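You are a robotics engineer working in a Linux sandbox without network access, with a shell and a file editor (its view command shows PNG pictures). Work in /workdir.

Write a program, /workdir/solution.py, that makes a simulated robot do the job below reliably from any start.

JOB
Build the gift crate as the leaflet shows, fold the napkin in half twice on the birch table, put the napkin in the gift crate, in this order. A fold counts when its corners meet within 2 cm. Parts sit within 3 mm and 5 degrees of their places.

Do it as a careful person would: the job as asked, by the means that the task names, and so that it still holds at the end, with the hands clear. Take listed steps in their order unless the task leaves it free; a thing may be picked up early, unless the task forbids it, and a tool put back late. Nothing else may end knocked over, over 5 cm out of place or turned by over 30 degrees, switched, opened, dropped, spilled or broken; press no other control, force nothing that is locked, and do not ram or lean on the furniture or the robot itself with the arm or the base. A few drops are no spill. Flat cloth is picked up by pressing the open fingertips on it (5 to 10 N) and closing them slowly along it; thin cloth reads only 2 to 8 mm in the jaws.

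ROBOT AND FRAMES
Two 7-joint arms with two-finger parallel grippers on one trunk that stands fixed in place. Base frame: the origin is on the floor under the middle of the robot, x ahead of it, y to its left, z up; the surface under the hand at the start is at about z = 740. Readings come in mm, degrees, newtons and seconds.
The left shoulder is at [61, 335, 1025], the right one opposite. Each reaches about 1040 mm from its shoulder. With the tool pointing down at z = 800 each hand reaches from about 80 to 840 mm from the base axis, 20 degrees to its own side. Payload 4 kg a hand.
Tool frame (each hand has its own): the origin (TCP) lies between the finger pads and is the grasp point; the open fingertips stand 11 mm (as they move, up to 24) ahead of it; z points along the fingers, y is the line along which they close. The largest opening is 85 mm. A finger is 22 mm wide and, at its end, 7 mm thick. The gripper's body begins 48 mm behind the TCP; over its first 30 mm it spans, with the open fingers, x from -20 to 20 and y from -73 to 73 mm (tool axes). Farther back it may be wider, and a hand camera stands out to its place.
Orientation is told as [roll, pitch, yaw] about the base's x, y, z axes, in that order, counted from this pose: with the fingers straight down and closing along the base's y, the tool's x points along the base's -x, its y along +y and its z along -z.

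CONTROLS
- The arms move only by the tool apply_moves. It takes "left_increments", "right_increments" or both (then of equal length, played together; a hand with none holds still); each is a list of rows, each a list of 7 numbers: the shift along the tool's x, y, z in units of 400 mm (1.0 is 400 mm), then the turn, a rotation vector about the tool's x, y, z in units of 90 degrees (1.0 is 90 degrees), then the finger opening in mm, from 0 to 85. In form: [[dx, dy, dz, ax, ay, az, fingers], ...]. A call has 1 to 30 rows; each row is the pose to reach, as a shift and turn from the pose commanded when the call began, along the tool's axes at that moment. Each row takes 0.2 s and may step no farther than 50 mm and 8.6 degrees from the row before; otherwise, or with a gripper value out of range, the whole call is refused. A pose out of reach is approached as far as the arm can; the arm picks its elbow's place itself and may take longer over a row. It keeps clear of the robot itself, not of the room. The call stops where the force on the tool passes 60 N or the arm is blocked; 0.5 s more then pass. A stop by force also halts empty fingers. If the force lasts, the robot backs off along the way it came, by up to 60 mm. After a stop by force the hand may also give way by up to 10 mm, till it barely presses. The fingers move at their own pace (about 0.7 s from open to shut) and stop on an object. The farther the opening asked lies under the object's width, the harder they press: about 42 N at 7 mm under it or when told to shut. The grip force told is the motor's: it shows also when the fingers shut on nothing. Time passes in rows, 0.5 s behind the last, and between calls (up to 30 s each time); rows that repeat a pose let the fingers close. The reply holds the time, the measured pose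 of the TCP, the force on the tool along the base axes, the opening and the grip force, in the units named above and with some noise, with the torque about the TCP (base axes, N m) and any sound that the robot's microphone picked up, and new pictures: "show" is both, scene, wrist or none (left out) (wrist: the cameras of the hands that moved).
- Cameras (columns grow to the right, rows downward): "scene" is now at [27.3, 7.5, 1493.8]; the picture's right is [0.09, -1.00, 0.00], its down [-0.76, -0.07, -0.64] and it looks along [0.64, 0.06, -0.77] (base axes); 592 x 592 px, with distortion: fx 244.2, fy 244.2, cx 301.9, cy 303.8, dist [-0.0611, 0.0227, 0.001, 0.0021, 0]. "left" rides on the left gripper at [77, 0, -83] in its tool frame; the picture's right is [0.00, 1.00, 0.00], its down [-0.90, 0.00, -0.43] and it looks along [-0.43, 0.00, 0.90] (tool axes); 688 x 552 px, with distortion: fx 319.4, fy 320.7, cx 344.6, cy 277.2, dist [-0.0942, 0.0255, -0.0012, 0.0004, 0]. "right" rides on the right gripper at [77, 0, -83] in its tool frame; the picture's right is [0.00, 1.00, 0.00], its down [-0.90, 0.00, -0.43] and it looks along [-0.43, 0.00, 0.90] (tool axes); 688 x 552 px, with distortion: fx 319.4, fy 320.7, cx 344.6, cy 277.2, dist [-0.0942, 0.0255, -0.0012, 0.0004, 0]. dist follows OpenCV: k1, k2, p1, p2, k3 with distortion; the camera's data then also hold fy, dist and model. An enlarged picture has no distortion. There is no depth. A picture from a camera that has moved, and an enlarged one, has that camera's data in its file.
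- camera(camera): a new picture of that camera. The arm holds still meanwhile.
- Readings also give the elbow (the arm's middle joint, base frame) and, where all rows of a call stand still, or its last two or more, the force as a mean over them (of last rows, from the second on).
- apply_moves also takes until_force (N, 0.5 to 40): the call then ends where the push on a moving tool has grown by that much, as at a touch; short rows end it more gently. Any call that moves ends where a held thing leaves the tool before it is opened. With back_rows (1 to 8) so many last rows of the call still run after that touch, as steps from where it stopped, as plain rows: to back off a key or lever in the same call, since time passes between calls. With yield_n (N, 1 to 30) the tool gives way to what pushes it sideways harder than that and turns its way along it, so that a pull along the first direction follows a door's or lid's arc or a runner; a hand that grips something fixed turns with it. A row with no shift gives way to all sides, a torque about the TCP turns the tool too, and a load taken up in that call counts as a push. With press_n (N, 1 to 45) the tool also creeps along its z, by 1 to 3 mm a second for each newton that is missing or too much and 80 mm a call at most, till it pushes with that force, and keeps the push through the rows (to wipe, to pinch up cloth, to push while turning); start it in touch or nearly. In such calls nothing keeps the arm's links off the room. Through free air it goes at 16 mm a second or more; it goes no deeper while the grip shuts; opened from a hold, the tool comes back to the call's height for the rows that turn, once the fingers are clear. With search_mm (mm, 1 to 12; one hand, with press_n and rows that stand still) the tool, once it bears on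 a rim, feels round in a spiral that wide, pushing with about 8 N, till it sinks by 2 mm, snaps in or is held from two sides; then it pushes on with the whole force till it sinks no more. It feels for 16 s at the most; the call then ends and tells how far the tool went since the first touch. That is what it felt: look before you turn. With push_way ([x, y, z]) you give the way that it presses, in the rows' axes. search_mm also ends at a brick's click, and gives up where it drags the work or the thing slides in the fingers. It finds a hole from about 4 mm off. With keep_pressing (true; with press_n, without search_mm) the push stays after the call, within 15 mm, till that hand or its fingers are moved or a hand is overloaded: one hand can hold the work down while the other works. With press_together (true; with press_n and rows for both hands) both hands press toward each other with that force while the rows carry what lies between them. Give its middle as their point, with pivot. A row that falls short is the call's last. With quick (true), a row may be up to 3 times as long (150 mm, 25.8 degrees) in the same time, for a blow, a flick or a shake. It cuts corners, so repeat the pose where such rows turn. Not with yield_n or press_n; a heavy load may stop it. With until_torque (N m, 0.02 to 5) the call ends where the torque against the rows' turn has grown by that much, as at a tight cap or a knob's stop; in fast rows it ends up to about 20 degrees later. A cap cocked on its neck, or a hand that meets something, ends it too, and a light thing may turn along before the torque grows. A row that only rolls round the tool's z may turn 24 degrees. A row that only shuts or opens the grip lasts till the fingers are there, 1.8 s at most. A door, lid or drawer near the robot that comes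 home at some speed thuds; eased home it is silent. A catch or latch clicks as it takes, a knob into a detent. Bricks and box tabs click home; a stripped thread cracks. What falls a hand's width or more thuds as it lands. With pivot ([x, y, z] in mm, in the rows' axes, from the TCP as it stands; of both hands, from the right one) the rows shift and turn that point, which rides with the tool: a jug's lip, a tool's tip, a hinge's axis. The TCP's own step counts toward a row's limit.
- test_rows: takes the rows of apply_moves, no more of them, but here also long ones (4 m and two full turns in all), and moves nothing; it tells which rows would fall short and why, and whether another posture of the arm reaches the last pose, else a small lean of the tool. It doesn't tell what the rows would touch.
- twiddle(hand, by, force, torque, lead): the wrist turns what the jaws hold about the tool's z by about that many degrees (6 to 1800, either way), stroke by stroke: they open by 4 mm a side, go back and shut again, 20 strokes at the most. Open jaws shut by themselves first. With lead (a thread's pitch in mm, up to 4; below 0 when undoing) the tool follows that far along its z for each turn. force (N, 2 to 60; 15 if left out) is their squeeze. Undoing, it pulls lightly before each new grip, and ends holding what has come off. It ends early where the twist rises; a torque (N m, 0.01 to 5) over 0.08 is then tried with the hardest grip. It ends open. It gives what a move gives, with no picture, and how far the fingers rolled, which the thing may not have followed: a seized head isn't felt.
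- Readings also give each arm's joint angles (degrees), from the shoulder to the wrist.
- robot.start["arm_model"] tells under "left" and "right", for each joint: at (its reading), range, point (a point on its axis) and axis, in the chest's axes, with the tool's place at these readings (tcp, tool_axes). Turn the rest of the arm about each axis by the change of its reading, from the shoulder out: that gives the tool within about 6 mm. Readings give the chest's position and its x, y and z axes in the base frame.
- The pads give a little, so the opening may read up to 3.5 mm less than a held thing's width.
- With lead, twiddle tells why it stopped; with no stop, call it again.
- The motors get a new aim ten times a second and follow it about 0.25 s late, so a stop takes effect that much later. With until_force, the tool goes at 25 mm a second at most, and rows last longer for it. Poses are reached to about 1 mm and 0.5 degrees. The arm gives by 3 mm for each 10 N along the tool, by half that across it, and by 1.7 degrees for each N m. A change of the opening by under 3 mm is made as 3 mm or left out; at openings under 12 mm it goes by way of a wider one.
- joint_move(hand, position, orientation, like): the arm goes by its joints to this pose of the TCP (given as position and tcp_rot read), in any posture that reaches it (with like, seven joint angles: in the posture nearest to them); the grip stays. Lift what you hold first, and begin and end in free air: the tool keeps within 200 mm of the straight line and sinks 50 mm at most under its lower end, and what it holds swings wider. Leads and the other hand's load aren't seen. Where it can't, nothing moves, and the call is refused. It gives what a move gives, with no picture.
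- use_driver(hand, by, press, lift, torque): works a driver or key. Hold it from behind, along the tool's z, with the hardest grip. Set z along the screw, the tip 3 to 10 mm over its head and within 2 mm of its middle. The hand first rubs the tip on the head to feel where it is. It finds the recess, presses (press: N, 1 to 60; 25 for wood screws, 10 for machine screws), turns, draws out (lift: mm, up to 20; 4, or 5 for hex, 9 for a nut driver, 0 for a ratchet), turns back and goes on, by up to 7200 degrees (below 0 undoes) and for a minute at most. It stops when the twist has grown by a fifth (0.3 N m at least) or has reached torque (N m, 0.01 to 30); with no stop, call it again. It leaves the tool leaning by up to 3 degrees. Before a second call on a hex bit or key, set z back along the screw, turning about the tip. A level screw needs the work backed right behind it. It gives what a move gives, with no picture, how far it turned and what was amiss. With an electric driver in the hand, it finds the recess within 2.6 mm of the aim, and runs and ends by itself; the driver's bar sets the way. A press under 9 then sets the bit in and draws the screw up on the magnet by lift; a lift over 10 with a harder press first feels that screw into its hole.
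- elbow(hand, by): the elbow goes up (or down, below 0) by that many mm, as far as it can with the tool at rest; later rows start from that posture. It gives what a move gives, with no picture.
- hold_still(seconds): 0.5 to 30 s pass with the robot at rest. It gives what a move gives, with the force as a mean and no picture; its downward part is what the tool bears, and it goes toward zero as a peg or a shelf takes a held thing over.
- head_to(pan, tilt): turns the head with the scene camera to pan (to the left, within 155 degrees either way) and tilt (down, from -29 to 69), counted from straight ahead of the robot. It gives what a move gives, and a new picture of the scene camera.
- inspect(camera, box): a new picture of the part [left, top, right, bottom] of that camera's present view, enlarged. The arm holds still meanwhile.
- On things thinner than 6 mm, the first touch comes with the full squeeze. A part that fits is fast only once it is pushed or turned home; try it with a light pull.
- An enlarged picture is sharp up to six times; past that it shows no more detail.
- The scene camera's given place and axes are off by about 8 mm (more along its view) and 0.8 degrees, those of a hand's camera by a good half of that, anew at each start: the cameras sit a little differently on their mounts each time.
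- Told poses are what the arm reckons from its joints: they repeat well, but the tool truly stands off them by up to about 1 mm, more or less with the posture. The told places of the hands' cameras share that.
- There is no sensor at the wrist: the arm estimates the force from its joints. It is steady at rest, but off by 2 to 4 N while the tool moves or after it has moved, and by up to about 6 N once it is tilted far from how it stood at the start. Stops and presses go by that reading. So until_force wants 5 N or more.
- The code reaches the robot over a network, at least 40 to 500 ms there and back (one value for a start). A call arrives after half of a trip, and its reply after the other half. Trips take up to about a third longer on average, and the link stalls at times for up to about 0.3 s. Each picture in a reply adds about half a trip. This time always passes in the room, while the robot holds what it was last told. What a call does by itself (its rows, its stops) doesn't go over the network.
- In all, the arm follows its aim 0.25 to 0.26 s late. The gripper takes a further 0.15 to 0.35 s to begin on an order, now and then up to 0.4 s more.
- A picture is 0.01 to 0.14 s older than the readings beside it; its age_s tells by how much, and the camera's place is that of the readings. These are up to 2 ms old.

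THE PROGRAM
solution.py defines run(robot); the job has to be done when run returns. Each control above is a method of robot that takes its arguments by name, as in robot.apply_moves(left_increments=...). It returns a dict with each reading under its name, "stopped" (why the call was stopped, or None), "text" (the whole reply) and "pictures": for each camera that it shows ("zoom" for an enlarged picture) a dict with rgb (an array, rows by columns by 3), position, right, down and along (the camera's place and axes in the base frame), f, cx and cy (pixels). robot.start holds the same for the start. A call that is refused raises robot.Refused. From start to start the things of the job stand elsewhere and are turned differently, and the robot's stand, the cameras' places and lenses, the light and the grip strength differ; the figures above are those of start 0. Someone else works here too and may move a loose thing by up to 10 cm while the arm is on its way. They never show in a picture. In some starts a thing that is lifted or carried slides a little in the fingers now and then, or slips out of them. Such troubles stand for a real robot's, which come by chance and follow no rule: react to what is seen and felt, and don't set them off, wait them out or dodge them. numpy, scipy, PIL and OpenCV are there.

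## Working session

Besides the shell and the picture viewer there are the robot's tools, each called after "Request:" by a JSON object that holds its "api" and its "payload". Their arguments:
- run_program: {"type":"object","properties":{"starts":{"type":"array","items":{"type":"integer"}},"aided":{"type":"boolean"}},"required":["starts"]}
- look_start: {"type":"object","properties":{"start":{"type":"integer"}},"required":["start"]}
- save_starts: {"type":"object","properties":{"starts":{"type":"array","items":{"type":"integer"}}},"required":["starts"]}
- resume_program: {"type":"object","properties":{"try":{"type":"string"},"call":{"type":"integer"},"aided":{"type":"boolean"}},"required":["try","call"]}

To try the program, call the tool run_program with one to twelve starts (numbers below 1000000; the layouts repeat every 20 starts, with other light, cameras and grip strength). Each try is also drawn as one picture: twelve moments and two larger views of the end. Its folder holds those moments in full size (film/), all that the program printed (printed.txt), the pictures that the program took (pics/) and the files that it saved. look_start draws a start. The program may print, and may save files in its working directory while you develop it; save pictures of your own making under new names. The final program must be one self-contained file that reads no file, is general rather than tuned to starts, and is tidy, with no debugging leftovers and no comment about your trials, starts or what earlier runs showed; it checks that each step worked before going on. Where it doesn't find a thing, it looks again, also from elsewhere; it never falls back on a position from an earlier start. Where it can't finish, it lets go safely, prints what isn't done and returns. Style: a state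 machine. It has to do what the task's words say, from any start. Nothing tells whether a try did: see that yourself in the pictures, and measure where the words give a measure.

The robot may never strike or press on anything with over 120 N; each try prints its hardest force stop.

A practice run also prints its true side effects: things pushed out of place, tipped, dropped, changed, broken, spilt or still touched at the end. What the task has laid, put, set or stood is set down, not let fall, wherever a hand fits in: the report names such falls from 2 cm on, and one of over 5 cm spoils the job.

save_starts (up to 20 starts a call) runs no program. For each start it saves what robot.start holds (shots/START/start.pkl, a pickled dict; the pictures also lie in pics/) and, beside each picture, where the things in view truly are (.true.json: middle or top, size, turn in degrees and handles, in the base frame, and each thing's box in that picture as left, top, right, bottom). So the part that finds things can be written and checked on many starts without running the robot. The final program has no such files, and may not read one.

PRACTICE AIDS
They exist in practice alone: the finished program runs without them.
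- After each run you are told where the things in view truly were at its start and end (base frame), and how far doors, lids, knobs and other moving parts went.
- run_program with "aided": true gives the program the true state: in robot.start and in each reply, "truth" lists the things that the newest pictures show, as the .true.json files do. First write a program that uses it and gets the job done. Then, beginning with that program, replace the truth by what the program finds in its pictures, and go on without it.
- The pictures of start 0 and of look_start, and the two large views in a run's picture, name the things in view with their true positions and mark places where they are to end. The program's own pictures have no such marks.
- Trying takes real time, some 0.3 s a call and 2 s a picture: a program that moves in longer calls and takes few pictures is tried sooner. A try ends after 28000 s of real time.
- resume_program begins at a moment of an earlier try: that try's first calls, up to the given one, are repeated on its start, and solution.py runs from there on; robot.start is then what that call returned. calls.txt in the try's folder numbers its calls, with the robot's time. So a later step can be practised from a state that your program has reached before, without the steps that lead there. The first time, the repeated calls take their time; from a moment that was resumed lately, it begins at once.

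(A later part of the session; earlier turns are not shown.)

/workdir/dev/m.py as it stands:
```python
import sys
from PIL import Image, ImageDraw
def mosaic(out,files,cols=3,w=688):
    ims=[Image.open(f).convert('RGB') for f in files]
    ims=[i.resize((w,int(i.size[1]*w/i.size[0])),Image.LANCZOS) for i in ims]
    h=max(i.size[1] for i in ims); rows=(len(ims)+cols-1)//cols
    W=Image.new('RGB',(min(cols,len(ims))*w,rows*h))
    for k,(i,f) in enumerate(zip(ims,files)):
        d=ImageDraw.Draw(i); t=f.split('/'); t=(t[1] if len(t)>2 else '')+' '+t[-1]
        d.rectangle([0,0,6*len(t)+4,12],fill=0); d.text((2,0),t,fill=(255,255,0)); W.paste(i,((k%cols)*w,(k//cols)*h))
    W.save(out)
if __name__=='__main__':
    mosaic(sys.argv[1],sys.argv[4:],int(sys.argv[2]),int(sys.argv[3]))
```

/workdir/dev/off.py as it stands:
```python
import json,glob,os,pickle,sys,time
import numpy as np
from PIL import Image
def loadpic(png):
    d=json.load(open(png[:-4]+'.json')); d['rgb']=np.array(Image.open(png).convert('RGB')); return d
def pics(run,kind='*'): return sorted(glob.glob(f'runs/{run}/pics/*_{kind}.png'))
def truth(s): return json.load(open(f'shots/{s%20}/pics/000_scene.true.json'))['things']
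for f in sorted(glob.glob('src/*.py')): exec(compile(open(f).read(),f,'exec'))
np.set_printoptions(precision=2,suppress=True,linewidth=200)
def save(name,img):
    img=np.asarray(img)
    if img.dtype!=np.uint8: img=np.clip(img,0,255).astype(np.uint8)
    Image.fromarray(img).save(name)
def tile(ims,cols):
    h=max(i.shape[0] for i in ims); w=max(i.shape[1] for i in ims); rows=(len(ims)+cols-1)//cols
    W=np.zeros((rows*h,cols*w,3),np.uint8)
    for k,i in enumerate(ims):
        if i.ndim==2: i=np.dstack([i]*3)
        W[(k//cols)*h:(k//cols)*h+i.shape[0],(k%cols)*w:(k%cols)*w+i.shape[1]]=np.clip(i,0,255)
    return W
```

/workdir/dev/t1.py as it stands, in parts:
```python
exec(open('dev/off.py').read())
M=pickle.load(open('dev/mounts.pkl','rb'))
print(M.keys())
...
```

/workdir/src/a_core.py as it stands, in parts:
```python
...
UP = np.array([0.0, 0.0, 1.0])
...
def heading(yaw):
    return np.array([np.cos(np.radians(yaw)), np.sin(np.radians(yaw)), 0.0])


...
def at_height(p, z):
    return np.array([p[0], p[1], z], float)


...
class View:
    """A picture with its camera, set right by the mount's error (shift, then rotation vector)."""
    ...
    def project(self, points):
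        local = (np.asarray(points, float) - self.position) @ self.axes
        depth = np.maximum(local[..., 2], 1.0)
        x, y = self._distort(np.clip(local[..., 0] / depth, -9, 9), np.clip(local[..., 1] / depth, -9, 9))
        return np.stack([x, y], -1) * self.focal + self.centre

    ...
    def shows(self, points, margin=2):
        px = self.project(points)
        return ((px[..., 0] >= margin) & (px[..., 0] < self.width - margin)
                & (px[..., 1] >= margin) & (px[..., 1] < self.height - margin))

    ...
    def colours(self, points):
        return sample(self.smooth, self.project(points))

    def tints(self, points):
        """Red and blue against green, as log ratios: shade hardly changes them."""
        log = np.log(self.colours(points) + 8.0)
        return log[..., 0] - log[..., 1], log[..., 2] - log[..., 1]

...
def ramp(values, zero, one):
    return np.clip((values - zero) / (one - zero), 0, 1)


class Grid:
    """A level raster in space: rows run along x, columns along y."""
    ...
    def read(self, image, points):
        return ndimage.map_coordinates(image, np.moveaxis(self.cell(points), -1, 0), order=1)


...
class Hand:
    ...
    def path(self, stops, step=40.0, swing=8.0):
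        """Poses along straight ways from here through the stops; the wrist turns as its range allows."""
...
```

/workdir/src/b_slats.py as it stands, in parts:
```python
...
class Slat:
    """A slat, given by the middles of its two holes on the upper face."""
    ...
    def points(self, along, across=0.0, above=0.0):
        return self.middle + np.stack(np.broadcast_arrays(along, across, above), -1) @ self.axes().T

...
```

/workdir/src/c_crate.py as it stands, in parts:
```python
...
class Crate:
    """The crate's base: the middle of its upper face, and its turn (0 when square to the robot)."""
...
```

Request:
{"api": "run_program", "payload": {"starts": [41,44,46,48,50,53,55,56], "aided": true}}

```text
start 41: the program ran to its end; ended at 428 s after 327 calls; force stops 0; side effects: none; picture: runs/011_start41/film.png
truly, at the start (base frame, mm): gift crate middle [400.0, -20.0, 770.0], turned -73.0 degrees; purple slat middle [218.0, -189.0, 744.0], turned -89.0 degrees; purple slat middle [284.0, -320.0, 752.0], turned -90.0 degrees; orange slat middle [461.0, -318.0, 752.0], turned -90.0 degrees; orange slat middle [497.0, -320.0, 752.0], turned -90.0 degrees; purple slat middle [319.0, -322.0, 752.0], turned -90.0 degrees; purple slat middle [355.0, -318.0, 752.0], turned -90.0 degrees; orange slat middle [636.0, -317.0, 744.0], turned -90.0 degrees; orange slat middle [568.0, -318.0, 752.0], turned -90.0 degrees; purple slat middle [390.0, -320.0, 752.0], turned -90.0 degrees; purple slat middle [426.0, -322.0, 752.0], turned -90.0 degrees; napkin middle [614.0, 462.0, 759.0], its own corners [[557.0, 567.0, 745.0], [519.0, 389.0, 756.0], [669.0, 353.0, 745.0], [712.0, 529.0, 745.0]], 30% lying open; birch table top [498.0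, 100.0, 740.0], turned -90.0 degrees; gift crate top [400.0, -20.0, 751.0], turned -73.0 degrees; crate leaflet middle [670.0, 36.0, 873.0], turned -91.0 degrees; slat board middle [408.0, -320.0, 744.0], turned -90.0 degrees
truly, at the end (base frame, mm): gift crate middle [400.0, -20.0, 770.0], turned -73.0 degrees; purple slat middle [500.0, 10.0, 791.0], turned -73.0 degrees; purple slat middle [301.0, -50.0, 791.0], turned -73.0 degrees; orange slat middle [370.0, 79.0, 764.0], turned -163.0 degrees; orange slat middle [430.0, -119.0, 764.0], turned -163.0 degrees; purple slat middle [301.0, -50.0, 773.0], turned -73.0 degrees; purple slat middle [500.0, 11.0, 773.0], turned -73.0 degrees; orange slat middle [430.0, -119.0, 782.0], turned -163.0 degrees; orange slat middle [370.0, 79.0, 782.0], turned -163.0 degrees; purple slat middle [301.0, -50.0, 755.0], turned -73.0 degrees; purple slat middle [500.0, 10.0, 755.0], turned -73.0 degrees; napkin middle [614.0, 462.0, 759.0], its own corners [[557.0, 567.0, 745.0], [519.0, 389.0, 756.0], [669.0, 353.0, 745.0], [712.0, 529.0, 745.0]], 30% lying open; birch table top [498.0, 100.0, 740.0], turned -90.0 degrees; gift crate top [400.0, -20.0, 751.0], turned -73.0 degrees; crate leaflet middle [670.0, 36.0, 873.0], turned -91.0 degrees; slat board middle [408.0, -320.0, 744.0], turned -90.0 degrees

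start 44: the program ran to its end; ended at 428 s after 315 calls; force stops 0; side effects: none; picture: runs/011_start44/film.png
truly, at the start (base frame, mm): gift crate middle [381.0, -111.0, 770.0], turned -106.0 degrees; purple slat middle [248.0, -418.0, 752.0], turned -90.0 degrees; purple slat middle [284.0, -420.0, 752.0], turned -90.0 degrees; orange slat middle [461.0, -418.0, 752.0], turned -90.0 degrees; orange slat middle [497.0, -420.0, 752.0], turned -90.0 degrees; purple slat middle [319.0, -422.0, 752.0], turned -90.0 degrees; purple slat middle [355.0, -418.0, 752.0], turned -90.0 degrees; orange slat middle [532.0, -422.0, 752.0], turned -90.0 degrees; orange slat middle [673.0, -349.0, 749.0], turned -20.0 degrees; purple slat middle [390.0, -420.0, 752.0], turned -90.0 degrees; purple slat middle [426.0, -422.0, 752.0], turned -90.0 degrees; napkin middle [589.0, 286.0, 759.0], its own corners [[514.0, 380.0, 745.0], [508.0, 198.0, 756.0], [662.0, 189.0, 745.0], [674.0, 370.0, 745.0]], 30% lying open; birch table top [498.0, 0.0, 740.0], turned -90.0 degrees; gift crate top [381.0, -111.0, 751.0], turned -106.0 degrees; crate leaflet middle [676.0, -49.0, 873.0], turned -89.0 degrees; slat board middle [408.0, -420.0, 744.0], turned -90.0 degrees
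truly, at the end (base frame, mm): gift crate middle [381.0, -112.0, 770.0], turned -105.0 degrees; purple slat middle [281.0, -84.0, 791.0], turned -105.0 degrees; purple slat middle [481.0, -139.0, 791.0], turned 75.0 degrees; orange slat middle [408.0, -11.0, 764.0], turned 165.0 degrees; orange slat middle [353.0, -212.0, 764.0], turned 165.0 degrees; purple slat middle [281.0, -85.0, 773.0], turned -105.0 degrees; purple slat middle [482.0, -139.0, 773.0], turned -105.0 degrees; orange slat middle [409.0, -11.0, 782.0], turned 165.0 degrees; orange slat middle [354.0, -212.0, 782.0], turned -15.0 degrees; purple slat middle [482.0, -139.0, 755.0], turned -105.0 degrees; purple slat middle [281.0, -85.0, 755.0], turned -105.0 degrees; napkin middle [589.0, 286.0, 759.0], its own corners [[514.0, 380.0, 745.0], [508.0, 198.0, 756.0], [662.0, 189.0, 745.0], [674.0, 370.0, 745.0]], 30% lying open; birch table top [498.0, 0.0, 740.0], turned -90.0 degrees; gift crate top [381.0, -112.0, 751.0], turned -105.0 degrees; crate leaflet middle [676.0, -49.0, 873.0], turned -89.0 degrees; slat board middle [408.0, -420.0, 744.0], turned -90.0 degrees

start 46: the program ran to its end; ended at 473 s after 319 calls; force stops 0; side effects: none; picture: runs/011_start46/film.png
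truly, at the start (base frame, mm): gift crate middle [388.0, -170.0, 770.0], turned -110.0 degrees; purple slat middle [224.0, -502.0, 744.0], turned 88.0 degrees; purple slat middle [284.0, -470.0, 752.0], turned -90.0 degrees; orange slat middle [461.0, -468.0, 752.0], turned -90.0 degrees; orange slat middle [497.0, -470.0, 752.0], turned -90.0 degrees; purple slat middle [319.0, -472.0, 752.0], turned -90.0 degrees; purple slat middle [355.0, -468.0, 752.0], turned -90.0 degrees; orange slat middle [532.0, -472.0, 752.0], turned -90.0 degrees; orange slat middle [700.0, -472.0, 744.0], turned 117.0 degrees; purple slat middle [390.0, -470.0, 752.0], turned -90.0 degrees; purple slat middle [426.0, -472.0, 752.0], turned -90.0 degrees; napkin middle [656.0, 244.0, 759.0], its own corners [[577.0, 334.0, 745.0], [578.0, 152.0, 756.0], [732.0, 149.0, 745.0], [737.0, 330.0, 745.0]], 30% lying open; birch table top [498.0, -50.0, 740.0], turned -90.0 degrees; gift crate top [388.0, -170.0, 751.0], turned -110.0 degrees; slat board middle [408.0, -470.0, 744.0], turned -90.0 degrees; crate leaflet middle [677.0, -93.0, 873.0], turned -89.0 degrees
truly, at the end (base frame, mm): gift crate middle [388.0, -170.0, 770.0], turned -110.0 degrees; purple slat middle [291.0, -134.0, 791.0], turned 70.0 degrees; purple slat middle [486.0, -206.0, 791.0], turned -110.0 degrees; orange slat middle [424.0, -73.0, 764.0], turned 160.0 degrees; orange slat middle [352.0, -268.0, 764.0], turned 160.0 degrees; purple slat middle [485.0, -206.0, 773.0], turned -110.0 degrees; purple slat middle [291.0, -135.0, 773.0], turned -110.0 degrees; orange slat middle [424.0, -73.0, 782.0], turned 160.0 degrees; orange slat middle [352.0, -268.0, 782.0], turned -20.0 degrees; purple slat middle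 [485.0, -207.0, 755.0], turned -110.0 degrees; purple slat middle [290.0, -135.0, 755.0], turned -110.0 degrees; napkin middle [656.0, 244.0, 759.0], its own corners [[577.0, 334.0, 745.0], [578.0, 152.0, 756.0], [732.0, 149.0, 745.0], [737.0, 330.0, 745.0]], 30% lying open; birch table top [498.0, -50.0, 740.0], turned -90.0 degrees; gift crate top [388.0, -170.0, 751.0], turned -110.0 degrees; crate leaflet middle [677.0, -93.0, 873.0], turned -89.0 degrees; slat board middle [408.0, -470.0, 744.0], turned -90.0 degrees

start 48: the program ran to its end; ended at 641 s after 399 calls; force stops 0; side effects: napkin tray was pushed out of place; picture: runs/011_start48/film.png
truly, at the start (base frame, mm): gift crate middle [404.0, -46.0, 770.0], turned -92.0 degrees; purple slat middle [237.0, -272.0, 752.0], turned 94.0 degrees; purple slat middle [284.0, -320.0, 752.0], turned -90.0 degrees; orange slat middle [461.0, -318.0, 752.0], turned -90.0 degrees; orange slat middle [497.0, -320.0, 752.0], turned -90.0 degrees; purple slat middle [319.0, -322.0, 752.0], turned -90.0 degrees; purple slat middle [355.0, -318.0, 752.0], turned -90.0 degrees; orange slat middle [532.0, -322.0, 752.0], turned -90.0 degrees; orange slat middle [707.0, -320.0, 744.0], turned -62.0 degrees; purple slat middle [390.0, -320.0, 752.0], turned -90.0 degrees; purple slat middle [426.0, -322.0, 752.0], turned -90.0 degrees; napkin middle [657.0, 411.0, 759.0], its own corners [[565.0, 490.0, 745.0], [593.0, 310.0, 756.0], [746.0, 329.0, 745.0], [724.0, 509.0, 745.0]], 30% lying open; birch table top [498.0, 100.0, 740.0], turned -90.0 degrees; gift crate top [404.0, -46.0, 751.0], turned -92.0 degrees; crate leaflet middle [666.0, 60.0, 873.0], turned -91.0 degrees; slat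 board middle [408.0, -320.0, 744.0], turned -90.0 degrees
truly, at the end (base frame, mm): gift crate middle [377.0, -36.0, 770.0], turned -95.0 degrees; purple slat middle [237.0, -272.0, 752.0], turned 94.0 degrees; purple slat middle [284.0, -320.0, 752.0], turned -90.0 degrees; orange slat middle [387.0, 67.0, 764.0], turned 175.0 degrees; orange slat middle [369.0, -140.0, 764.0], turned 175.0 degrees; purple slat middle [274.0, -28.0, 755.0], turned -95.0 degrees; purple slat middle [481.0, -46.0, 773.0], turned -95.0 degrees; orange slat middle [387.0, 67.0, 782.0], turned 175.0 degrees; orange slat middle [368.0, -141.0, 782.0], turned 175.0 degrees; purple slat middle [274.0, -28.0, 773.0], turned -95.0 degrees; purple slat middle [482.0, -45.0, 755.0], turned -95.0 degrees; napkin middle [675.0, 465.0, 759.0], its own corners [[603.0, 563.0, 745.0], [590.0, 380.0, 756.0], [744.0, 364.0, 745.0], [762.0, 545.0, 745.0]], 31% lying open; birch table top [498.0, 100.0, 740.0], turned -90.0 degrees; gift crate top [377.0, -36.0, 751.0], turned -95.0 degrees; crate leaflet middle [625.0, 149.0, 873.0], turned -100.0 degrees; napkin tray middle [676.0, 464.0, 748.0], turned -93.0 degrees
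Not finished: choose_slat keeps failing; 7 of 10 slats are in place.

start 50: the program ran to its end; ended at 373 s after 289 calls; force stops 0; side effects: none; picture: runs/011_start50/film.png
truly, at the start (base frame, mm): gift crate middle [420.0, -177.0, 770.0], turned -98.0 degrees; purple slat middle [248.0, -468.0, 752.0], turned -90.0 degrees; purple slat middle [284.0, -470.0, 752.0], turned -90.0 degrees; orange slat middle [461.0, -468.0, 752.0], turned -90.0 degrees; orange slat middle [497.0, -470.0, 752.0], turned -90.0 degrees; purple slat middle [319.0, -472.0, 752.0], turned -90.0 degrees; purple slat middle [355.0, -468.0, 752.0], turned -90.0 degrees; orange slat middle [532.0, -472.0, 752.0], turned -90.0 degrees; orange slat middle [664.0, -395.0, 749.0], turned -158.0 degrees; purple slat middle [390.0, -470.0, 752.0], turned -90.0 degrees; purple slat middle [426.0, -472.0, 752.0], turned -90.0 degrees; napkin middle [659.0, 278.0, 759.0], its own corners [[610.0, 387.0, 745.0], [558.0, 213.0, 756.0], [705.0, 165.0, 745.0], [762.0, 337.0, 745.0]], 30% lying open; birch table top [498.0, -50.0, 740.0], turned -90.0 degrees; gift crate top [420.0, -177.0, 751.0], turned -98.0 degrees; slat board middle [408.0, -470.0, 744.0], turned -90.0 degrees; crate leaflet middle [675.0, -98.0, 873.0], turned -89.0 degrees
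truly, at the end (base frame, mm): gift crate middle [420.0, -177.0, 770.0], turned -98.0 degrees; purple slat middle [318.0, -164.0, 791.0], turned 82.0 degrees; purple slat middle [317.0, -163.0, 755.0], turned -98.0 degrees; orange slat middle [435.0, -75.0, 764.0], turned 172.0 degrees; orange slat middle [407.0, -280.0, 764.0], turned 172.0 degrees; purple slat middle [524.0, -191.0, 791.0], turned -98.0 degrees; purple slat middle [523.0, -191.0, 773.0], turned -97.0 degrees; orange slat middle [434.0, -74.0, 782.0], turned 172.0 degrees; orange slat middle [407.0, -280.0, 782.0], turned 172.0 degrees; purple slat middle [523.0, -191.0, 755.0], turned -98.0 degrees; purple slat middle [318.0, -164.0, 773.0], turned -98.0 degrees; napkin middle [659.0, 278.0, 759.0], its own corners [[610.0, 387.0, 745.0], [558.0, 213.0, 756.0], [705.0, 165.0, 745.0], [762.0, 337.0, 745.0]], 30% lying open; birch table top [498.0, -50.0, 740.0], turned -90.0 degrees; gift crate top [420.0, -177.0, 751.0], turned -98.0 degrees; crate leaflet middle [675.0, -98.0, 873.0], turned -89.0 degrees; slat board middle [408.0, -470.0, 744.0], turned -90.0 degrees

start 53: the program ran to its end; ended at 342 s after 207 calls; force stops 0; side effects: none; picture: runs/011_start53/film.png
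truly, at the start (base frame, mm): gift crate middle [437.0, -53.0, 770.0], turned -92.0 degrees; purple slat middle [298.0, -445.0, 752.0], turned -91.0 degrees; purple slat middle [334.0, -370.0, 752.0], turned -90.0 degrees; orange slat middle [511.0, -368.0, 752.0], turned -90.0 degrees; orange slat middle [547.0, -370.0, 752.0], turned -90.0 degrees; purple slat middle [369.0, -372.0, 752.0], turned -90.0 degrees; purple slat middle [405.0, -368.0, 752.0], turned -90.0 degrees; orange slat middle [582.0, -372.0, 752.0], turned -90.0 degrees; orange slat middle [626.0, -350.0, 752.0], turned 93.0 degrees; purple slat middle [440.0, -370.0, 752.0], turned -90.0 degrees; purple slat middle [476.0, -372.0, 752.0], turned -90.0 degrees; napkin middle [700.0, 406.0, 759.0], its own corners [[664.0, 521.0, 745.0], [593.0, 354.0, 756.0], [733.0, 289.0, 745.0], [809.0, 453.0, 745.0]], 30% lying open; birch table top [548.0, 50.0, 740.0], turned -90.0 degrees; gift crate top [437.0, -53.0, 751.0], turned -92.0 degrees; slat board middle [458.0, -370.0, 744.0], turned -90.0 degrees; crate leaflet middle [714.0, 4.0, 873.0], turned -93.0 degrees
truly, at the end (base frame, mm): gift crate middle [437.0, -54.0, 770.0], turned -91.0 degrees; purple slat middle [298.0, -445.0, 752.0], turned -91.0 degrees; purple slat middle [334.0, -370.0, 752.0], turned -90.0 degrees; orange slat middle [439.0, 50.0, 764.0], turned 179.0 degrees; orange slat middle [434.0, -158.0, 764.0], turned 179.0 degrees; purple slat middle [333.0, -51.0, 773.0], turned -91.0 degrees; purple slat middle [540.0, -56.0, 773.0], turned -91.0 degrees; orange slat middle [582.0, -372.0, 752.0], turned -90.0 degrees; orange slat middle [626.0, -350.0, 752.0], turned 93.0 degrees; purple slat middle [541.0,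 -56.0, 755.0], turned -91.0 degrees; purple slat middle [333.0, -51.0, 755.0], turned -92.0 degrees; napkin middle [700.0, 406.0, 759.0], its own corners [[664.0, 521.0, 745.0], [593.0, 354.0, 756.0], [733.0, 289.0, 745.0], [809.0, 453.0, 745.0]], 30% lying open; birch table top [548.0, 50.0, 740.0], turned -90.0 degrees; gift crate top [437.0, -54.0, 751.0], turned -91.0 degrees; slat board middle [458.0, -370.0, 744.0], turned -90.0 degrees
Not finished: the crate was not found; 5 of 10 slats are in place.

start 55: the program ran to its end; ended at 217 s after 149 calls; force stops 0; side effects: none; picture: runs/011_start55/film.png
truly, at the start (base frame, mm): gift crate middle [433.0, -24.0, 770.0], turned -86.0 degrees; purple slat middle [302.0, -312.0, 752.0], turned -93.0 degrees; purple slat middle [337.0, -316.0, 752.0], turned -93.0 degrees; orange slat middle [515.0, -322.0, 752.0], turned -93.0 degrees; orange slat middle [550.0, -326.0, 752.0], turned -93.0 degrees; purple slat middle [373.0, -320.0, 752.0], turned -93.0 degrees; purple slat middle [408.0, -317.0, 752.0], turned -93.0 degrees; orange slat middle [585.0, -330.0, 752.0], turned -93.0 degrees; orange slat middle [655.0, -403.0, 749.0], turned -78.0 degrees; purple slat middle [444.0, -321.0, 752.0], turned -93.0 degrees; purple slat middle [479.0, -325.0, 752.0], turned -93.0 degrees; napkin middle [700.0, 444.0, 759.0], its own corners [[596.0, 504.0, 745.0], [657.0, 332.0, 756.0], [804.0, 380.0, 745.0], [748.0, 552.0, 745.0]], 30% lying open; birch table top [548.0, 100.0, 740.0], turned -90.0 degrees; gift crate top [433.0, -24.0, 751.0], turned -86.0 degrees; slat board middle [461.0, -322.0, 744.0], turned -93.0 degrees; crate leaflet middle [726.0, 45.0, 873.0], turned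 -90.0 degrees
truly, at the end (base frame, mm): gift crate middle [433.0, -24.0, 770.0], turned -86.0 degrees; purple slat middle [302.0, -312.0, 752.0], turned -93.0 degrees; purple slat middle [337.0, -316.0, 752.0], turned -93.0 degrees; orange slat middle [515.0, -322.0, 752.0], turned -93.0 degrees; orange slat middle [550.0, -326.0, 752.0], turned -93.0 degrees; purple slat middle [373.0, -320.0, 752.0], turned -93.0 degrees; purple slat middle [408.0, -317.0, 752.0], turned -93.0 degrees; orange slat middle [585.0, -330.0, 752.0], turned -93.0 degrees; orange slat middle [655.0, -403.0, 749.0], turned -78.0 degrees; purple slat middle [538.0, -17.0, 755.0], turned -86.0 degrees; purple slat middle [330.0, -29.0, 755.0], turned -86.0 degrees; napkin middle [700.0, 444.0, 759.0], its own corners [[596.0, 504.0, 745.0], [657.0, 332.0, 756.0], [804.0, 380.0, 745.0], [748.0, 552.0, 745.0]], 30% lying open; birch table top [548.0, 100.0, 740.0], turned -90.0 degrees; gift crate top [433.0, -24.0, 751.0], turned -86.0 degrees; slat board middle [461.0, -322.0, 744.0], turned -93.0 degrees; crate leaflet middle [726.0, 45.0, 873.0], turned -90.0 degrees
Not finished: choose_slat keeps failing; 2 of 10 slats are in place.

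start 56: the program ran to its end; ended at 460 s after 278 calls; force stops 0; side effects: none; picture: runs/011_start56/film.png
truly, at the start (base frame, mm): gift crate middle [396.0, -196.0, 770.0], turned -86.0 degrees; purple slat middle [248.0, -468.0, 752.0], turned -90.0 degrees; purple slat middle [284.0, -470.0, 752.0], turned -90.0 degrees; orange slat middle [461.0, -468.0, 752.0], turned -90.0 degrees; orange slat middle [497.0, -470.0, 752.0], turned -90.0 degrees; purple slat middle [319.0, -472.0, 752.0], turned -90.0 degrees; purple slat middle [355.0, -468.0, 752.0], turned -90.0 degrees; orange slat middle [532.0, -472.0, 752.0], turned -90.0 degrees; orange slat middle [643.0, -469.0, 749.0], turned 128.0 degrees; purple slat middle [390.0, -470.0, 752.0], turned -90.0 degrees; purple slat middle [426.0, -472.0, 752.0], turned -90.0 degrees; napkin middle [638.0, 325.0, 759.0], its own corners [[566.0, 421.0, 745.0], [554.0, 240.0, 756.0], [708.0, 225.0, 745.0], [725.0, 406.0, 745.0]], 30% lying open; birch table top [498.0, -50.0, 740.0], turned -90.0 degrees; gift crate top [396.0, -196.0, 751.0], turned -86.0 degrees; slat board middle [408.0, -470.0, 744.0], turned -90.0 degrees; crate leaflet middle [657.0, -97.0, 873.0], turned -94.0 degrees
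truly, at the end (base frame, mm): gift crate middle [395.0, -196.0, 770.0], turned -86.0 degrees; purple slat middle [292.0, -203.0, 791.0], turned 94.0 degrees; purple slat middle [500.0, -187.0, 791.0], turned -86.0 degrees; orange slat middle [387.0, -92.0, 764.0], turned -176.0 degrees; orange slat middle [403.0, -299.0, 764.0], turned -176.0 degrees; purple slat middle [292.0, -203.0, 773.0], turned -85.0 degrees; purple slat middle [500.0, -187.0, 773.0], turned -86.0 degrees; orange slat middle [388.0, -92.0, 782.0], turned -176.0 degrees; orange slat middle [404.0, -299.0, 782.0], turned 4.0 degrees; purple slat middle [500.0, -188.0, 755.0], turned -86.0 degrees; purple slat middle [292.0, -203.0, 755.0], turned -86.0 degrees; napkin middle [638.0, 325.0, 759.0], its own corners [[566.0, 421.0, 745.0], [554.0, 240.0, 756.0], [708.0, 225.0, 745.0], [725.0, 406.0, 745.0]], 30% lying open; birch table top [498.0, -50.0, 740.0], turned -90.0 degrees; gift crate top [395.0, -196.0, 751.0], turned -86.0 degrees; crate leaflet middle [657.0, -97.0, 873.0], turned -94.0 degrees; slat board middle [408.0, -470.0, 744.0], turned -90.0 degrees
```

```bash
cd /workdir; cat > dev/odd.sh <<'E'
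#!/bin/bash
# unusual events of a run
for d in runs/$1_start*; do echo "## $d $(grep -c '^==' $d/log.txt) done"; grep -nE "^(INTERR|not meas|does not|- survey|- recover|- regrip|find crate|set down|mount)" $d/log.txt | cut -c1-${2:-130} | head -${3:-14}; done
E
chmod +x dev/odd.sh; dev/odd.sh 011
```

```text
## runs/011_start41 10 done
2:mount [-4.38  1.71 -0.25  0.03  0.16  0.19] 18 757.4621594288948 stand [ 573. -168.  740.] 0.32584434747695923
3:find crate [398.11 -21.86 751.46] 16.5 0.38496197016087735
171:- regrip_slat
173:set down [ 461.14 -258.69  773.79] t=337.5 right p=[ 461.3 -257.9  773.5] rot=[0.1, 0.0, -89.7] F=[1.1, 2.5, -0.5] w=14.1 q=[8
198:- regrip_slat
199:set down [ 496.6  -283.88  776.45] t=393.9 right p=[ 496.5 -284.5  775.7] rot=[0.1, -12.0, -89.9] F=[0.9, 2.7, 0.6] w=14.1 q=[
## runs/011_start44 10 done
2:mount [-4.98 -1.89  8.07  0.04 -0.11  0.02] 18 755.1270337361931 stand [ 595.  -260.5  740. ] 0.3829164505004883
3:find crate [ 383.43 -111.61  749.13] -16.5 0.39168366372003227
206:- regrip_slat
207:set down [ 356.43 -442.02  774.05] t=388.9 right p=[ 355.8 -442.   774.7] rot=[-0.1, -11.9, 90.3] F=[1.0, -1.4, 3.4] w=14.0 q=
## runs/011_start46 10 done
2:mount [-2.98  7.81 -8.29 -0.34 -0.21  0.35] 17 757.0437181984547 stand [ 585.5 -298.5  740. ] 0.563258945941925
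3:find crate [ 387.63 -171.83  751.04] -19.5 0.4646869618314064
191:- regrip_slat
193:set down [ 283.43 -581.22  773.99] t=430.7 right p=[ 282.9 -581.3  774.1] rot=[-0.1, -0.1, 89.9] F=[-1.5, -0.5, 1.9] w=14.1 q=
## runs/011_start48 7 done
2:mount [ 2.92  1.83 -0.92 -0.3   0.14 -0.4 ] 18 756.5696384208221 stand [ 783.  -423.5  740. ] 0.375
3:find crate [403.62 -47.39 750.57] -1.5 0.4446402948414583
30:not measured [None, None]
31:- survey
157:find crate [374.6  -39.22 750.57] -4.236852823759107 0.9128431081771851
171:find crate [378.18 -38.74 750.57] -6.428321725230731 0.944444477558136
173:does not sit
174:- survey
178:not measured [None, None]
179:- survey
183:not measured [None, None]
184:- survey
186:find crate [377.49 -42.08 750.57] -6.467471933389273 0.9580304622650146
190:not measured [None, None]
## runs/011_start50 10 done
2:mount [-0.07  2.18 -6.04 -0.59 -0.05  0.05] 17 757.0405769925014 stand [ 585. -305.  740.] 0.6133560538291931
3:find crate [ 421.46 -176.69  751.04] -7.5 0.4846995197596286
30:not measured [array([[ 415.36, -537.92,  756.8 ],
33:- survey
## runs/011_start53 5 done
2:mount [-3.28 -2.56 -8.13  0.29  0.34 -0.06] 19 756.8694856166478 stand [ 609.5 -204.5  740. ] 0.38112977147102356
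3:find crate [438.02 -53.51 750.87] -1.5 0.4810255363712788
126:find crate [435.83 -56.25 750.87] -1.2273080388562667 0.944444477558136
128:find crate [ 403.9  -468.75  750.87] -5.7273080388562665 0.1111111119389534
129:find crate [ 454.61 -391.25  750.87] -4.2273080388562665 0.1666666716337204
130:find crate [438.3  -54.48 750.87] -4.2273080388562665 0.4166666567325592
132:find crate [437.65 -51.88 750.87] -4.2273080388562665 0.6388888955116272
134:find crate [ 445.   -386.25  750.87] -4.2273080388562665 0.1666666716337204
## runs/011_start55 2 done
2:mount [ 6.69 -1.2  -1.41  0.05  0.05 -0.14] 17 757.372074125224 stand [ 625. -167.  740.] 0.342756450176239
3:find crate [434.44 -24.99 751.37] 3.0 0.4185512151246113
45:not measured [None, array([[ 511.04, -431.4 ,  755.37],
47:- survey
51:not measured [array([[ 510.28, -430.8 ,  755.37],
54:- survey
58:not measured [array([[ 510.76, -430.56,  755.37],
61:- survey
65:not measured [array([[ 510.79, -430.7 ,  755.37],
68:- survey
72:not measured [array([[ 511.09, -430.72,  755.37],
75:- survey
79:not measured [array([[ 510.04, -433.4 ,  755.37],
82:- survey
## runs/011_start56 10 done
2:mount [ 0.23 -0.56 -3.69  0.01 -0.07 -0.56] 20 757.0892967404509 stand [ 548.5 -302.   740. ] 0.6135575175285339
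3:find crate [ 396.77 -195.26  751.09] 4.5 0.48786657484163237
```

```bash
cd /workdir && P=$(ls runs/011_start48/pics/*_right.png); python3 dev/m.py v/a.png 4 480 $(echo "$P" | sed -n '2p;3p') $(ls runs/011_start55/pics/*_right.png | tail -4 | head -2) $(ls runs/011_start55/pics/*_right.png | sed -n '20,21p')  $(ls runs/011_start53/pics/*_right.png | tail -10 | head -2); grep -n -B3 -A3 "not meas" runs/011_start48/log.txt | head -12 | cut -c1-150;  sed -n 26,36p runs/011_start50/log.txt | cut -c1-150; grep ^crate runs/011_start53/log.txt
```

```text
27-- take_slat
28-down [ 389.5  -303.39  773.61] t=86.1 right p=[ 390.2 -303.5  780.5] rot=[0.0, 0.0, -90.0] F=[-0.8, 0.2, 2.4] w=25.8 q=[-5, 32, -12, 127, 17, 22, 6
29-- inspect_slat
30:not measured [None, None]
31-- survey
32-crate [405.25 -47.09 750.57] -2.46 [0.47 0.53 0.53 0.44]
33-- choose_slat
--
175-crate [376.95 -37.91 750.57] -4.93 [0.47 0.34 0.29 0.33]
176-- choose_slat
177-- inspect_slat
178:not measured [None, None]
slat purple [ 426.79 -574.92  757.29  426.66 -366.92  756.32] cost 0.1001856669011326 hold [-18.    0.   16.9] [1. 0. 0.]
- take_slat
down [ 426.71 -452.84  773.62] t=85.2 right p=[ 426.  -451.9  780.9] rot=[0.3, -0.2, -90.0] F=[0.5, 2.2, 0.6] w=25.5 q=[-29, 36, -14, 118, 18, 28, 91]
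- inspect_slat
not measured [array([[ 415.36, -537.92,  756.8 ],
       [ 415.94, -338.42,  756.8 ]]), array([[ 414.19, -548.42,  756.8 ],
       [ 415.39, -349.22,  756.8 ]])]
- survey
crate [ 420.43 -175.56  751.04] -7.73 [0.4  0.51 0.59 0.38]
- choose_slat
- inspect_slat
crate [438.42 -53.51 750.87] -1.5 [0.46 0.45 0.26 0.49]
crate [438.12 -53.51 750.87] -1.54 [0.33 0.5  0.28 0.36]
crate [438.42 -54.01 750.87] -1.31 [0.35 0.4  0.19 0.35]
crate [438.22 -53.81 750.87] -1.23 [0.28 0.36 0.23 0.42]
crate [438.12 -53.91 750.87] -1.23 [0.27 0.39 0.16 0.28]
crate [437.62 -54.11 750.87] -1.23 [0.38 0.44 0.32 0.23]
crate [437.62 -54.11 750.87] -1.23 [0.39 0.44 0.13 0.25]
crate [437.91 -54.18 750.87] -1.15 [0.33 0.38 0.1  0.2 ]
crate [437.77 -54.38 750.87] -1.19 [0.37 0.36 0.08 0.25]
crate [438.07 -54.05 750.87] -1.19 [0.38 0.33 0.14 0.25]
```

View /workdir/v/a.png

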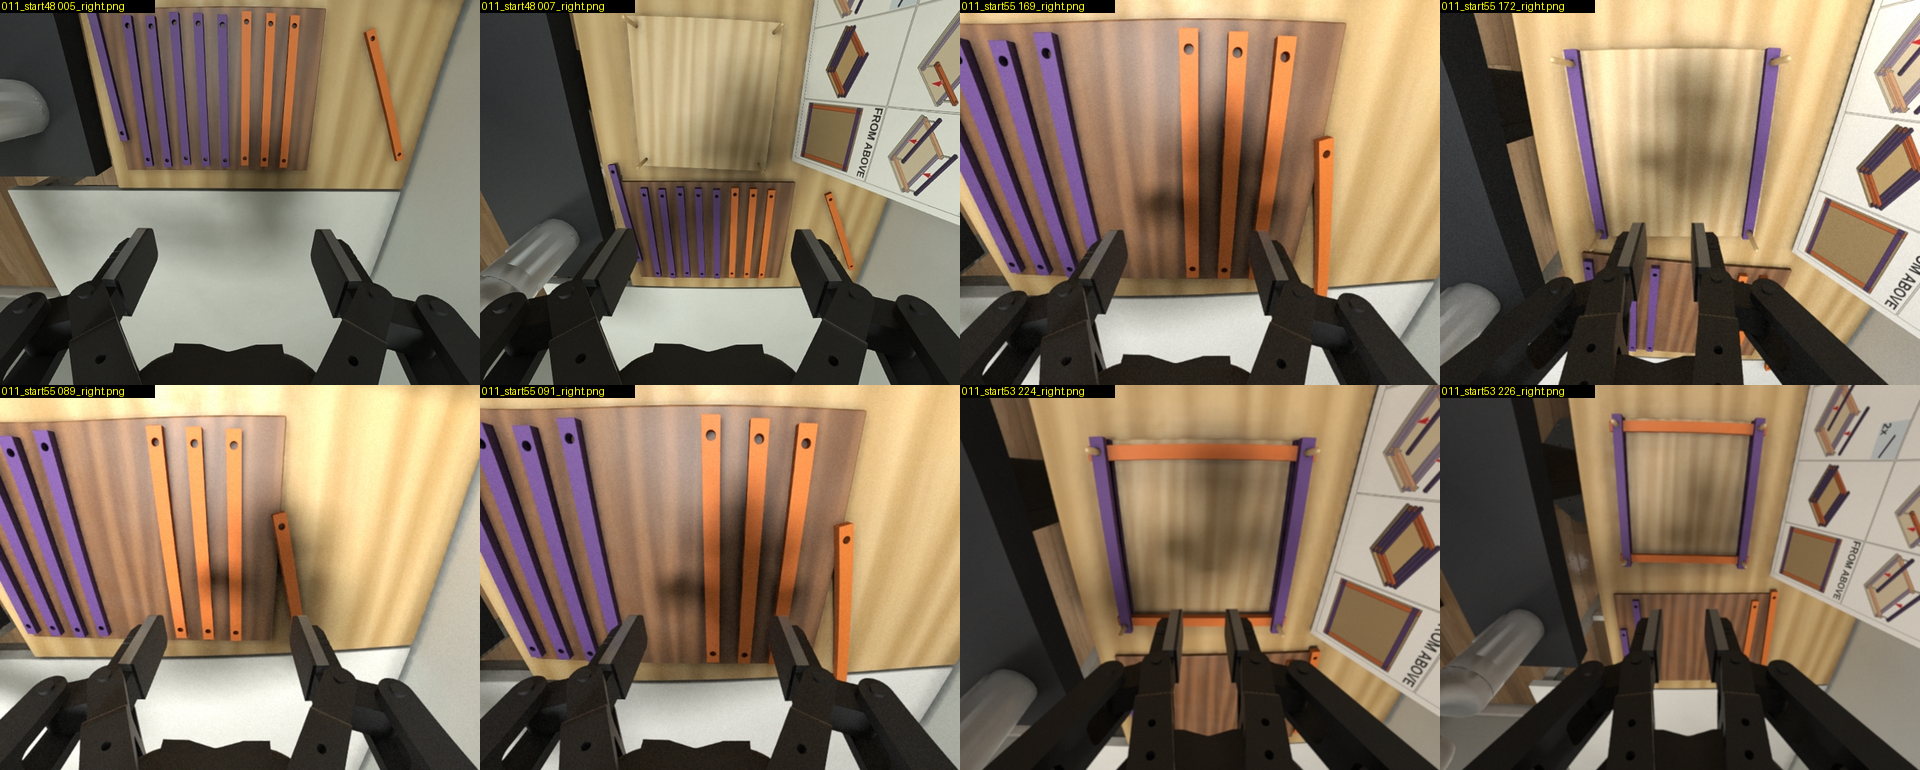

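```bash
cd /workdir && cat >> dev/off.py <<'E'
import re
def run_mount(run):
    for l in open(f'runs/{run}/log.txt'):
        if l.startswith('mount'): return np.array(re.findall(r'-?\d+\.?\d*',l[l.index('['):l.index(']')]),float)
def run_start(run): return int(run.split('start')[1])
def runs_of(*n): return [os.path.basename(d) for k in n for d in sorted(glob.glob(f'runs/{k:03d}_start*'))]
def tslat(t):
    c=np.array(t['centre'])+UP*4.8; return Slat(t['name'].split()[0],[c+heading(t['yaw'])*104*e for e in (-1,1)])
def tcrate(s):
    c=[t for t in truth(s) if t['name']=='gift crate' and 'centre' in t][0]; return Crate(at_height(c['centre'],751),c['yaw']+90)
E
cat > dev/t3.py <<'E'
exec(open('dev/off.py').read())
M=pickle.load(open('dev/mounts.pkl','rb'))
im=np.full((700,900,3),255,np.uint8)
cols={'orange':(255,100,0),'purple':(130,0,200),'board':(60,30,0),'crate':(0,150,0),'table':(0,100,255)}
for run in list(M)+runs_of(10,11):
    s=run_start(run); m=M[run][0] if run in M else run_mount(run)
    S=[tslat(t) for t in truth(s) if t['name'].endswith('slat') and t['tilt']==0 and abs(t['yaw']+91)<3 and t['centre'][2]==752]
    a=np.linspace(-90,90,12); cr=tcrate(s)
    P={c:np.concatenate([x.points(a) for x in S if x.colour==c]) for c in ('orange','purple')}
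    P['board']=np.concatenate([x.points(a,-17.7,-4) for x in S[2:]]); P['crate']=Grid(cr.middle-60,cr.middle+60,751,20).points.reshape(-1,3)
    P['table']=Grid(cr.middle+[-80,170,0],cr.middle+[60,300,0],740,20).points.reshape(-1,3)
    out={k:[] for k in P}
    for p in pics(run,'right')[1:9]:
        v=View(loadpic(p),m)
        for k,q in P.items():
            q=q[v.shows(q)&(v.project(q)[:,1]<300)]
            if len(q): out[k].append(np.column_stack([*v.tints(q),v.colours(q)[:,0]]))
    line=run
    for k in P:
        if not out[k]: continue
        o=np.concatenate(out[k]); line+=f' {k[:3]} r{np.percentile(o[:,0],[3,97])} b{np.percentile(o[:,1],[3,97])}'
        for r,b,R in o:
            r=r+0.12*ramp(R,230,250); cv2.circle(im,(int(100+r*800),int(300-b*400)),1,cols[k],-1)
    print(line)
for r in np.arange(0,1,0.1): cv2.line(im,(int(100+r*800),0),(int(100+r*800),700),(200,200,200)); cv2.putText(im,f'{r:.1f}',(int(100+r*800),12),0,0.4,(0,0,0))
for b in np.arange(-0.9,0.7,0.1): cv2.line(im,(0,int(300-b*400)),(900,int(300-b*400)),(200,200,200)); cv2.putText(im,f'{b:.1f}',(0,int(300-b*400)),0,0.4,(0,0,0))
save('v/a.png',im)
E
python3 dev/t3.py | cut -c1-190
```

```text
008_start21 ora r[0.47 0.68] b[-0.77 -0.51] pur r[0.3  0.38] b[0.38 0.48] boa r[0.2  0.37] b[-0.34 -0.14] cra r[0.08 0.24] b[-0.38 -0.23] tab r[0.17 0.23] b[-0.38 -0.32]
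009_start25 ora r[0.51 0.6 ] b[-0.76 -0.52] pur r[0.22 0.31] b[0.39 0.49] boa r[0.13 0.29] b[-0.34 -0.12] cra r[0.12 0.17] b[-0.39 -0.28] tab r[0.13 0.16] b[-0.38 -0.32]
009_start12 ora r[0.52 0.59] b[-0.64 -0.45] pur r[0.21 0.3 ] b[0.47 0.58] boa r[0.14 0.29] b[-0.25 -0.05] cra r[0.1  0.16] b[-0.3  -0.16] tab r[0.12 0.17] b[-0.3  -0.22]
009_start36 ora r[0.54 0.62] b[-0.74 -0.5 ] pur r[0.24 0.32] b[0.41 0.51] boa r[0.16 0.32] b[-0.33 -0.11] cra r[0.12 0.19] b[-0.37 -0.23] tab r[0.13 0.21] b[-0.37 -0.26]
009_start18 ora r[0.5  0.61] b[-0.75 -0.54] pur r[0.24 0.32] b[0.39 0.5 ] boa r[0.16 0.32] b[-0.35 -0.15] cra r[0.11 0.19] b[-0.39 -0.25] tab r[0.14 0.2 ] b[-0.41 -0.32]
009_start10 ora r[0.49 0.67] b[-0.84 -0.61] pur r[0.29 0.37] b[0.32 0.43] boa r[0.19 0.37] b[-0.42 -0.21] cra r[0.   0.23] b[-0.46 -0.3 ] tab r[0.15 0.23] b[-0.46 -0.35]
010_start0 ora r[0.57 0.7 ] b[-0.85 -0.61] pur r[0.31 0.41] b[0.31 0.42] boa r[0.22 0.39] b[-0.44 -0.2 ] cra r[0.19 0.27] b[-0.47 -0.35] tab r[0.22 0.26] b[-0.47 -0.42]
011_start41 ora r[0.51 0.61] b[-0.74 -0.48] pur r[0.22 0.32] b[0.43 0.52] boa r[0.14 0.3 ] b[-0.3  -0.09] cra r[0.1  0.17] b[-0.36 -0.21] tab r[0.16 0.16] b[-0.35 -0.35]
011_start44 ora r[0.61 0.71] b[-0.84 -0.59] pur r[0.34 0.42] b[0.33 0.44] boa r[0.26 0.42] b[-0.41 -0.19] cra r[0.22 0.28] b[-0.45 -0.33] tab r[0.24 0.27] b[-0.44 -0.37]
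011_start46 ora r[0.5  0.59] b[-0.76 -0.53] pur r[0.22 0.3 ] b[0.4 0.5] boa r[0.14 0.3 ] b[-0.34 -0.15] cra r[0.1  0.16] b[-0.38 -0.25] tab r[0.12 0.16] b[-0.38 -0.27]
011_start48 ora r[0.49 0.58] b[-0.74 -0.51] pur r[0.21 0.28] b[0.41 0.48] boa r[0.12 0.28] b[-0.32 -0.11] cra r[0.09 0.15] b[-0.37 -0.23]
011_start50 ora r[0.52 0.62] b[-0.73 -0.5 ] pur r[0.25 0.33] b[0.41 0.52] boa r[0.16 0.33] b[-0.33 -0.12] cra r[0.12 0.2 ] b[-0.36 -0.23] tab r[0.14 0.2 ] b[-0.36 -0.25]
011_start53 ora r[0.55 0.63] b[-0.74 -0.51] pur r[0.26 0.34] b[0.4 0.5] boa r[0.17 0.33] b[-0.33 -0.11] cra r[0.14 0.2 ] b[-0.38 -0.26] tab r[0.17 0.17] b[-0.33 -0.33]
011_start55 ora r[0.38 0.6 ] b[-0.72 -0.48] pur r[0.23 0.31] b[0.41 0.52] boa r[0.13 0.31] b[-0.31 -0.09] cra r[0.05 0.17] b[-0.34 -0.21]
011_start56 ora r[0.58 0.69] b[-0.81 -0.54] pur r[0.29 0.4 ] b[0.39 0.49] boa r[0.21 0.39] b[-0.38 -0.14] cra r[0.17 0.25] b[-0.4  -0.26] tab r[0.19 0.26] b[-0.41 -0.3 ]
```

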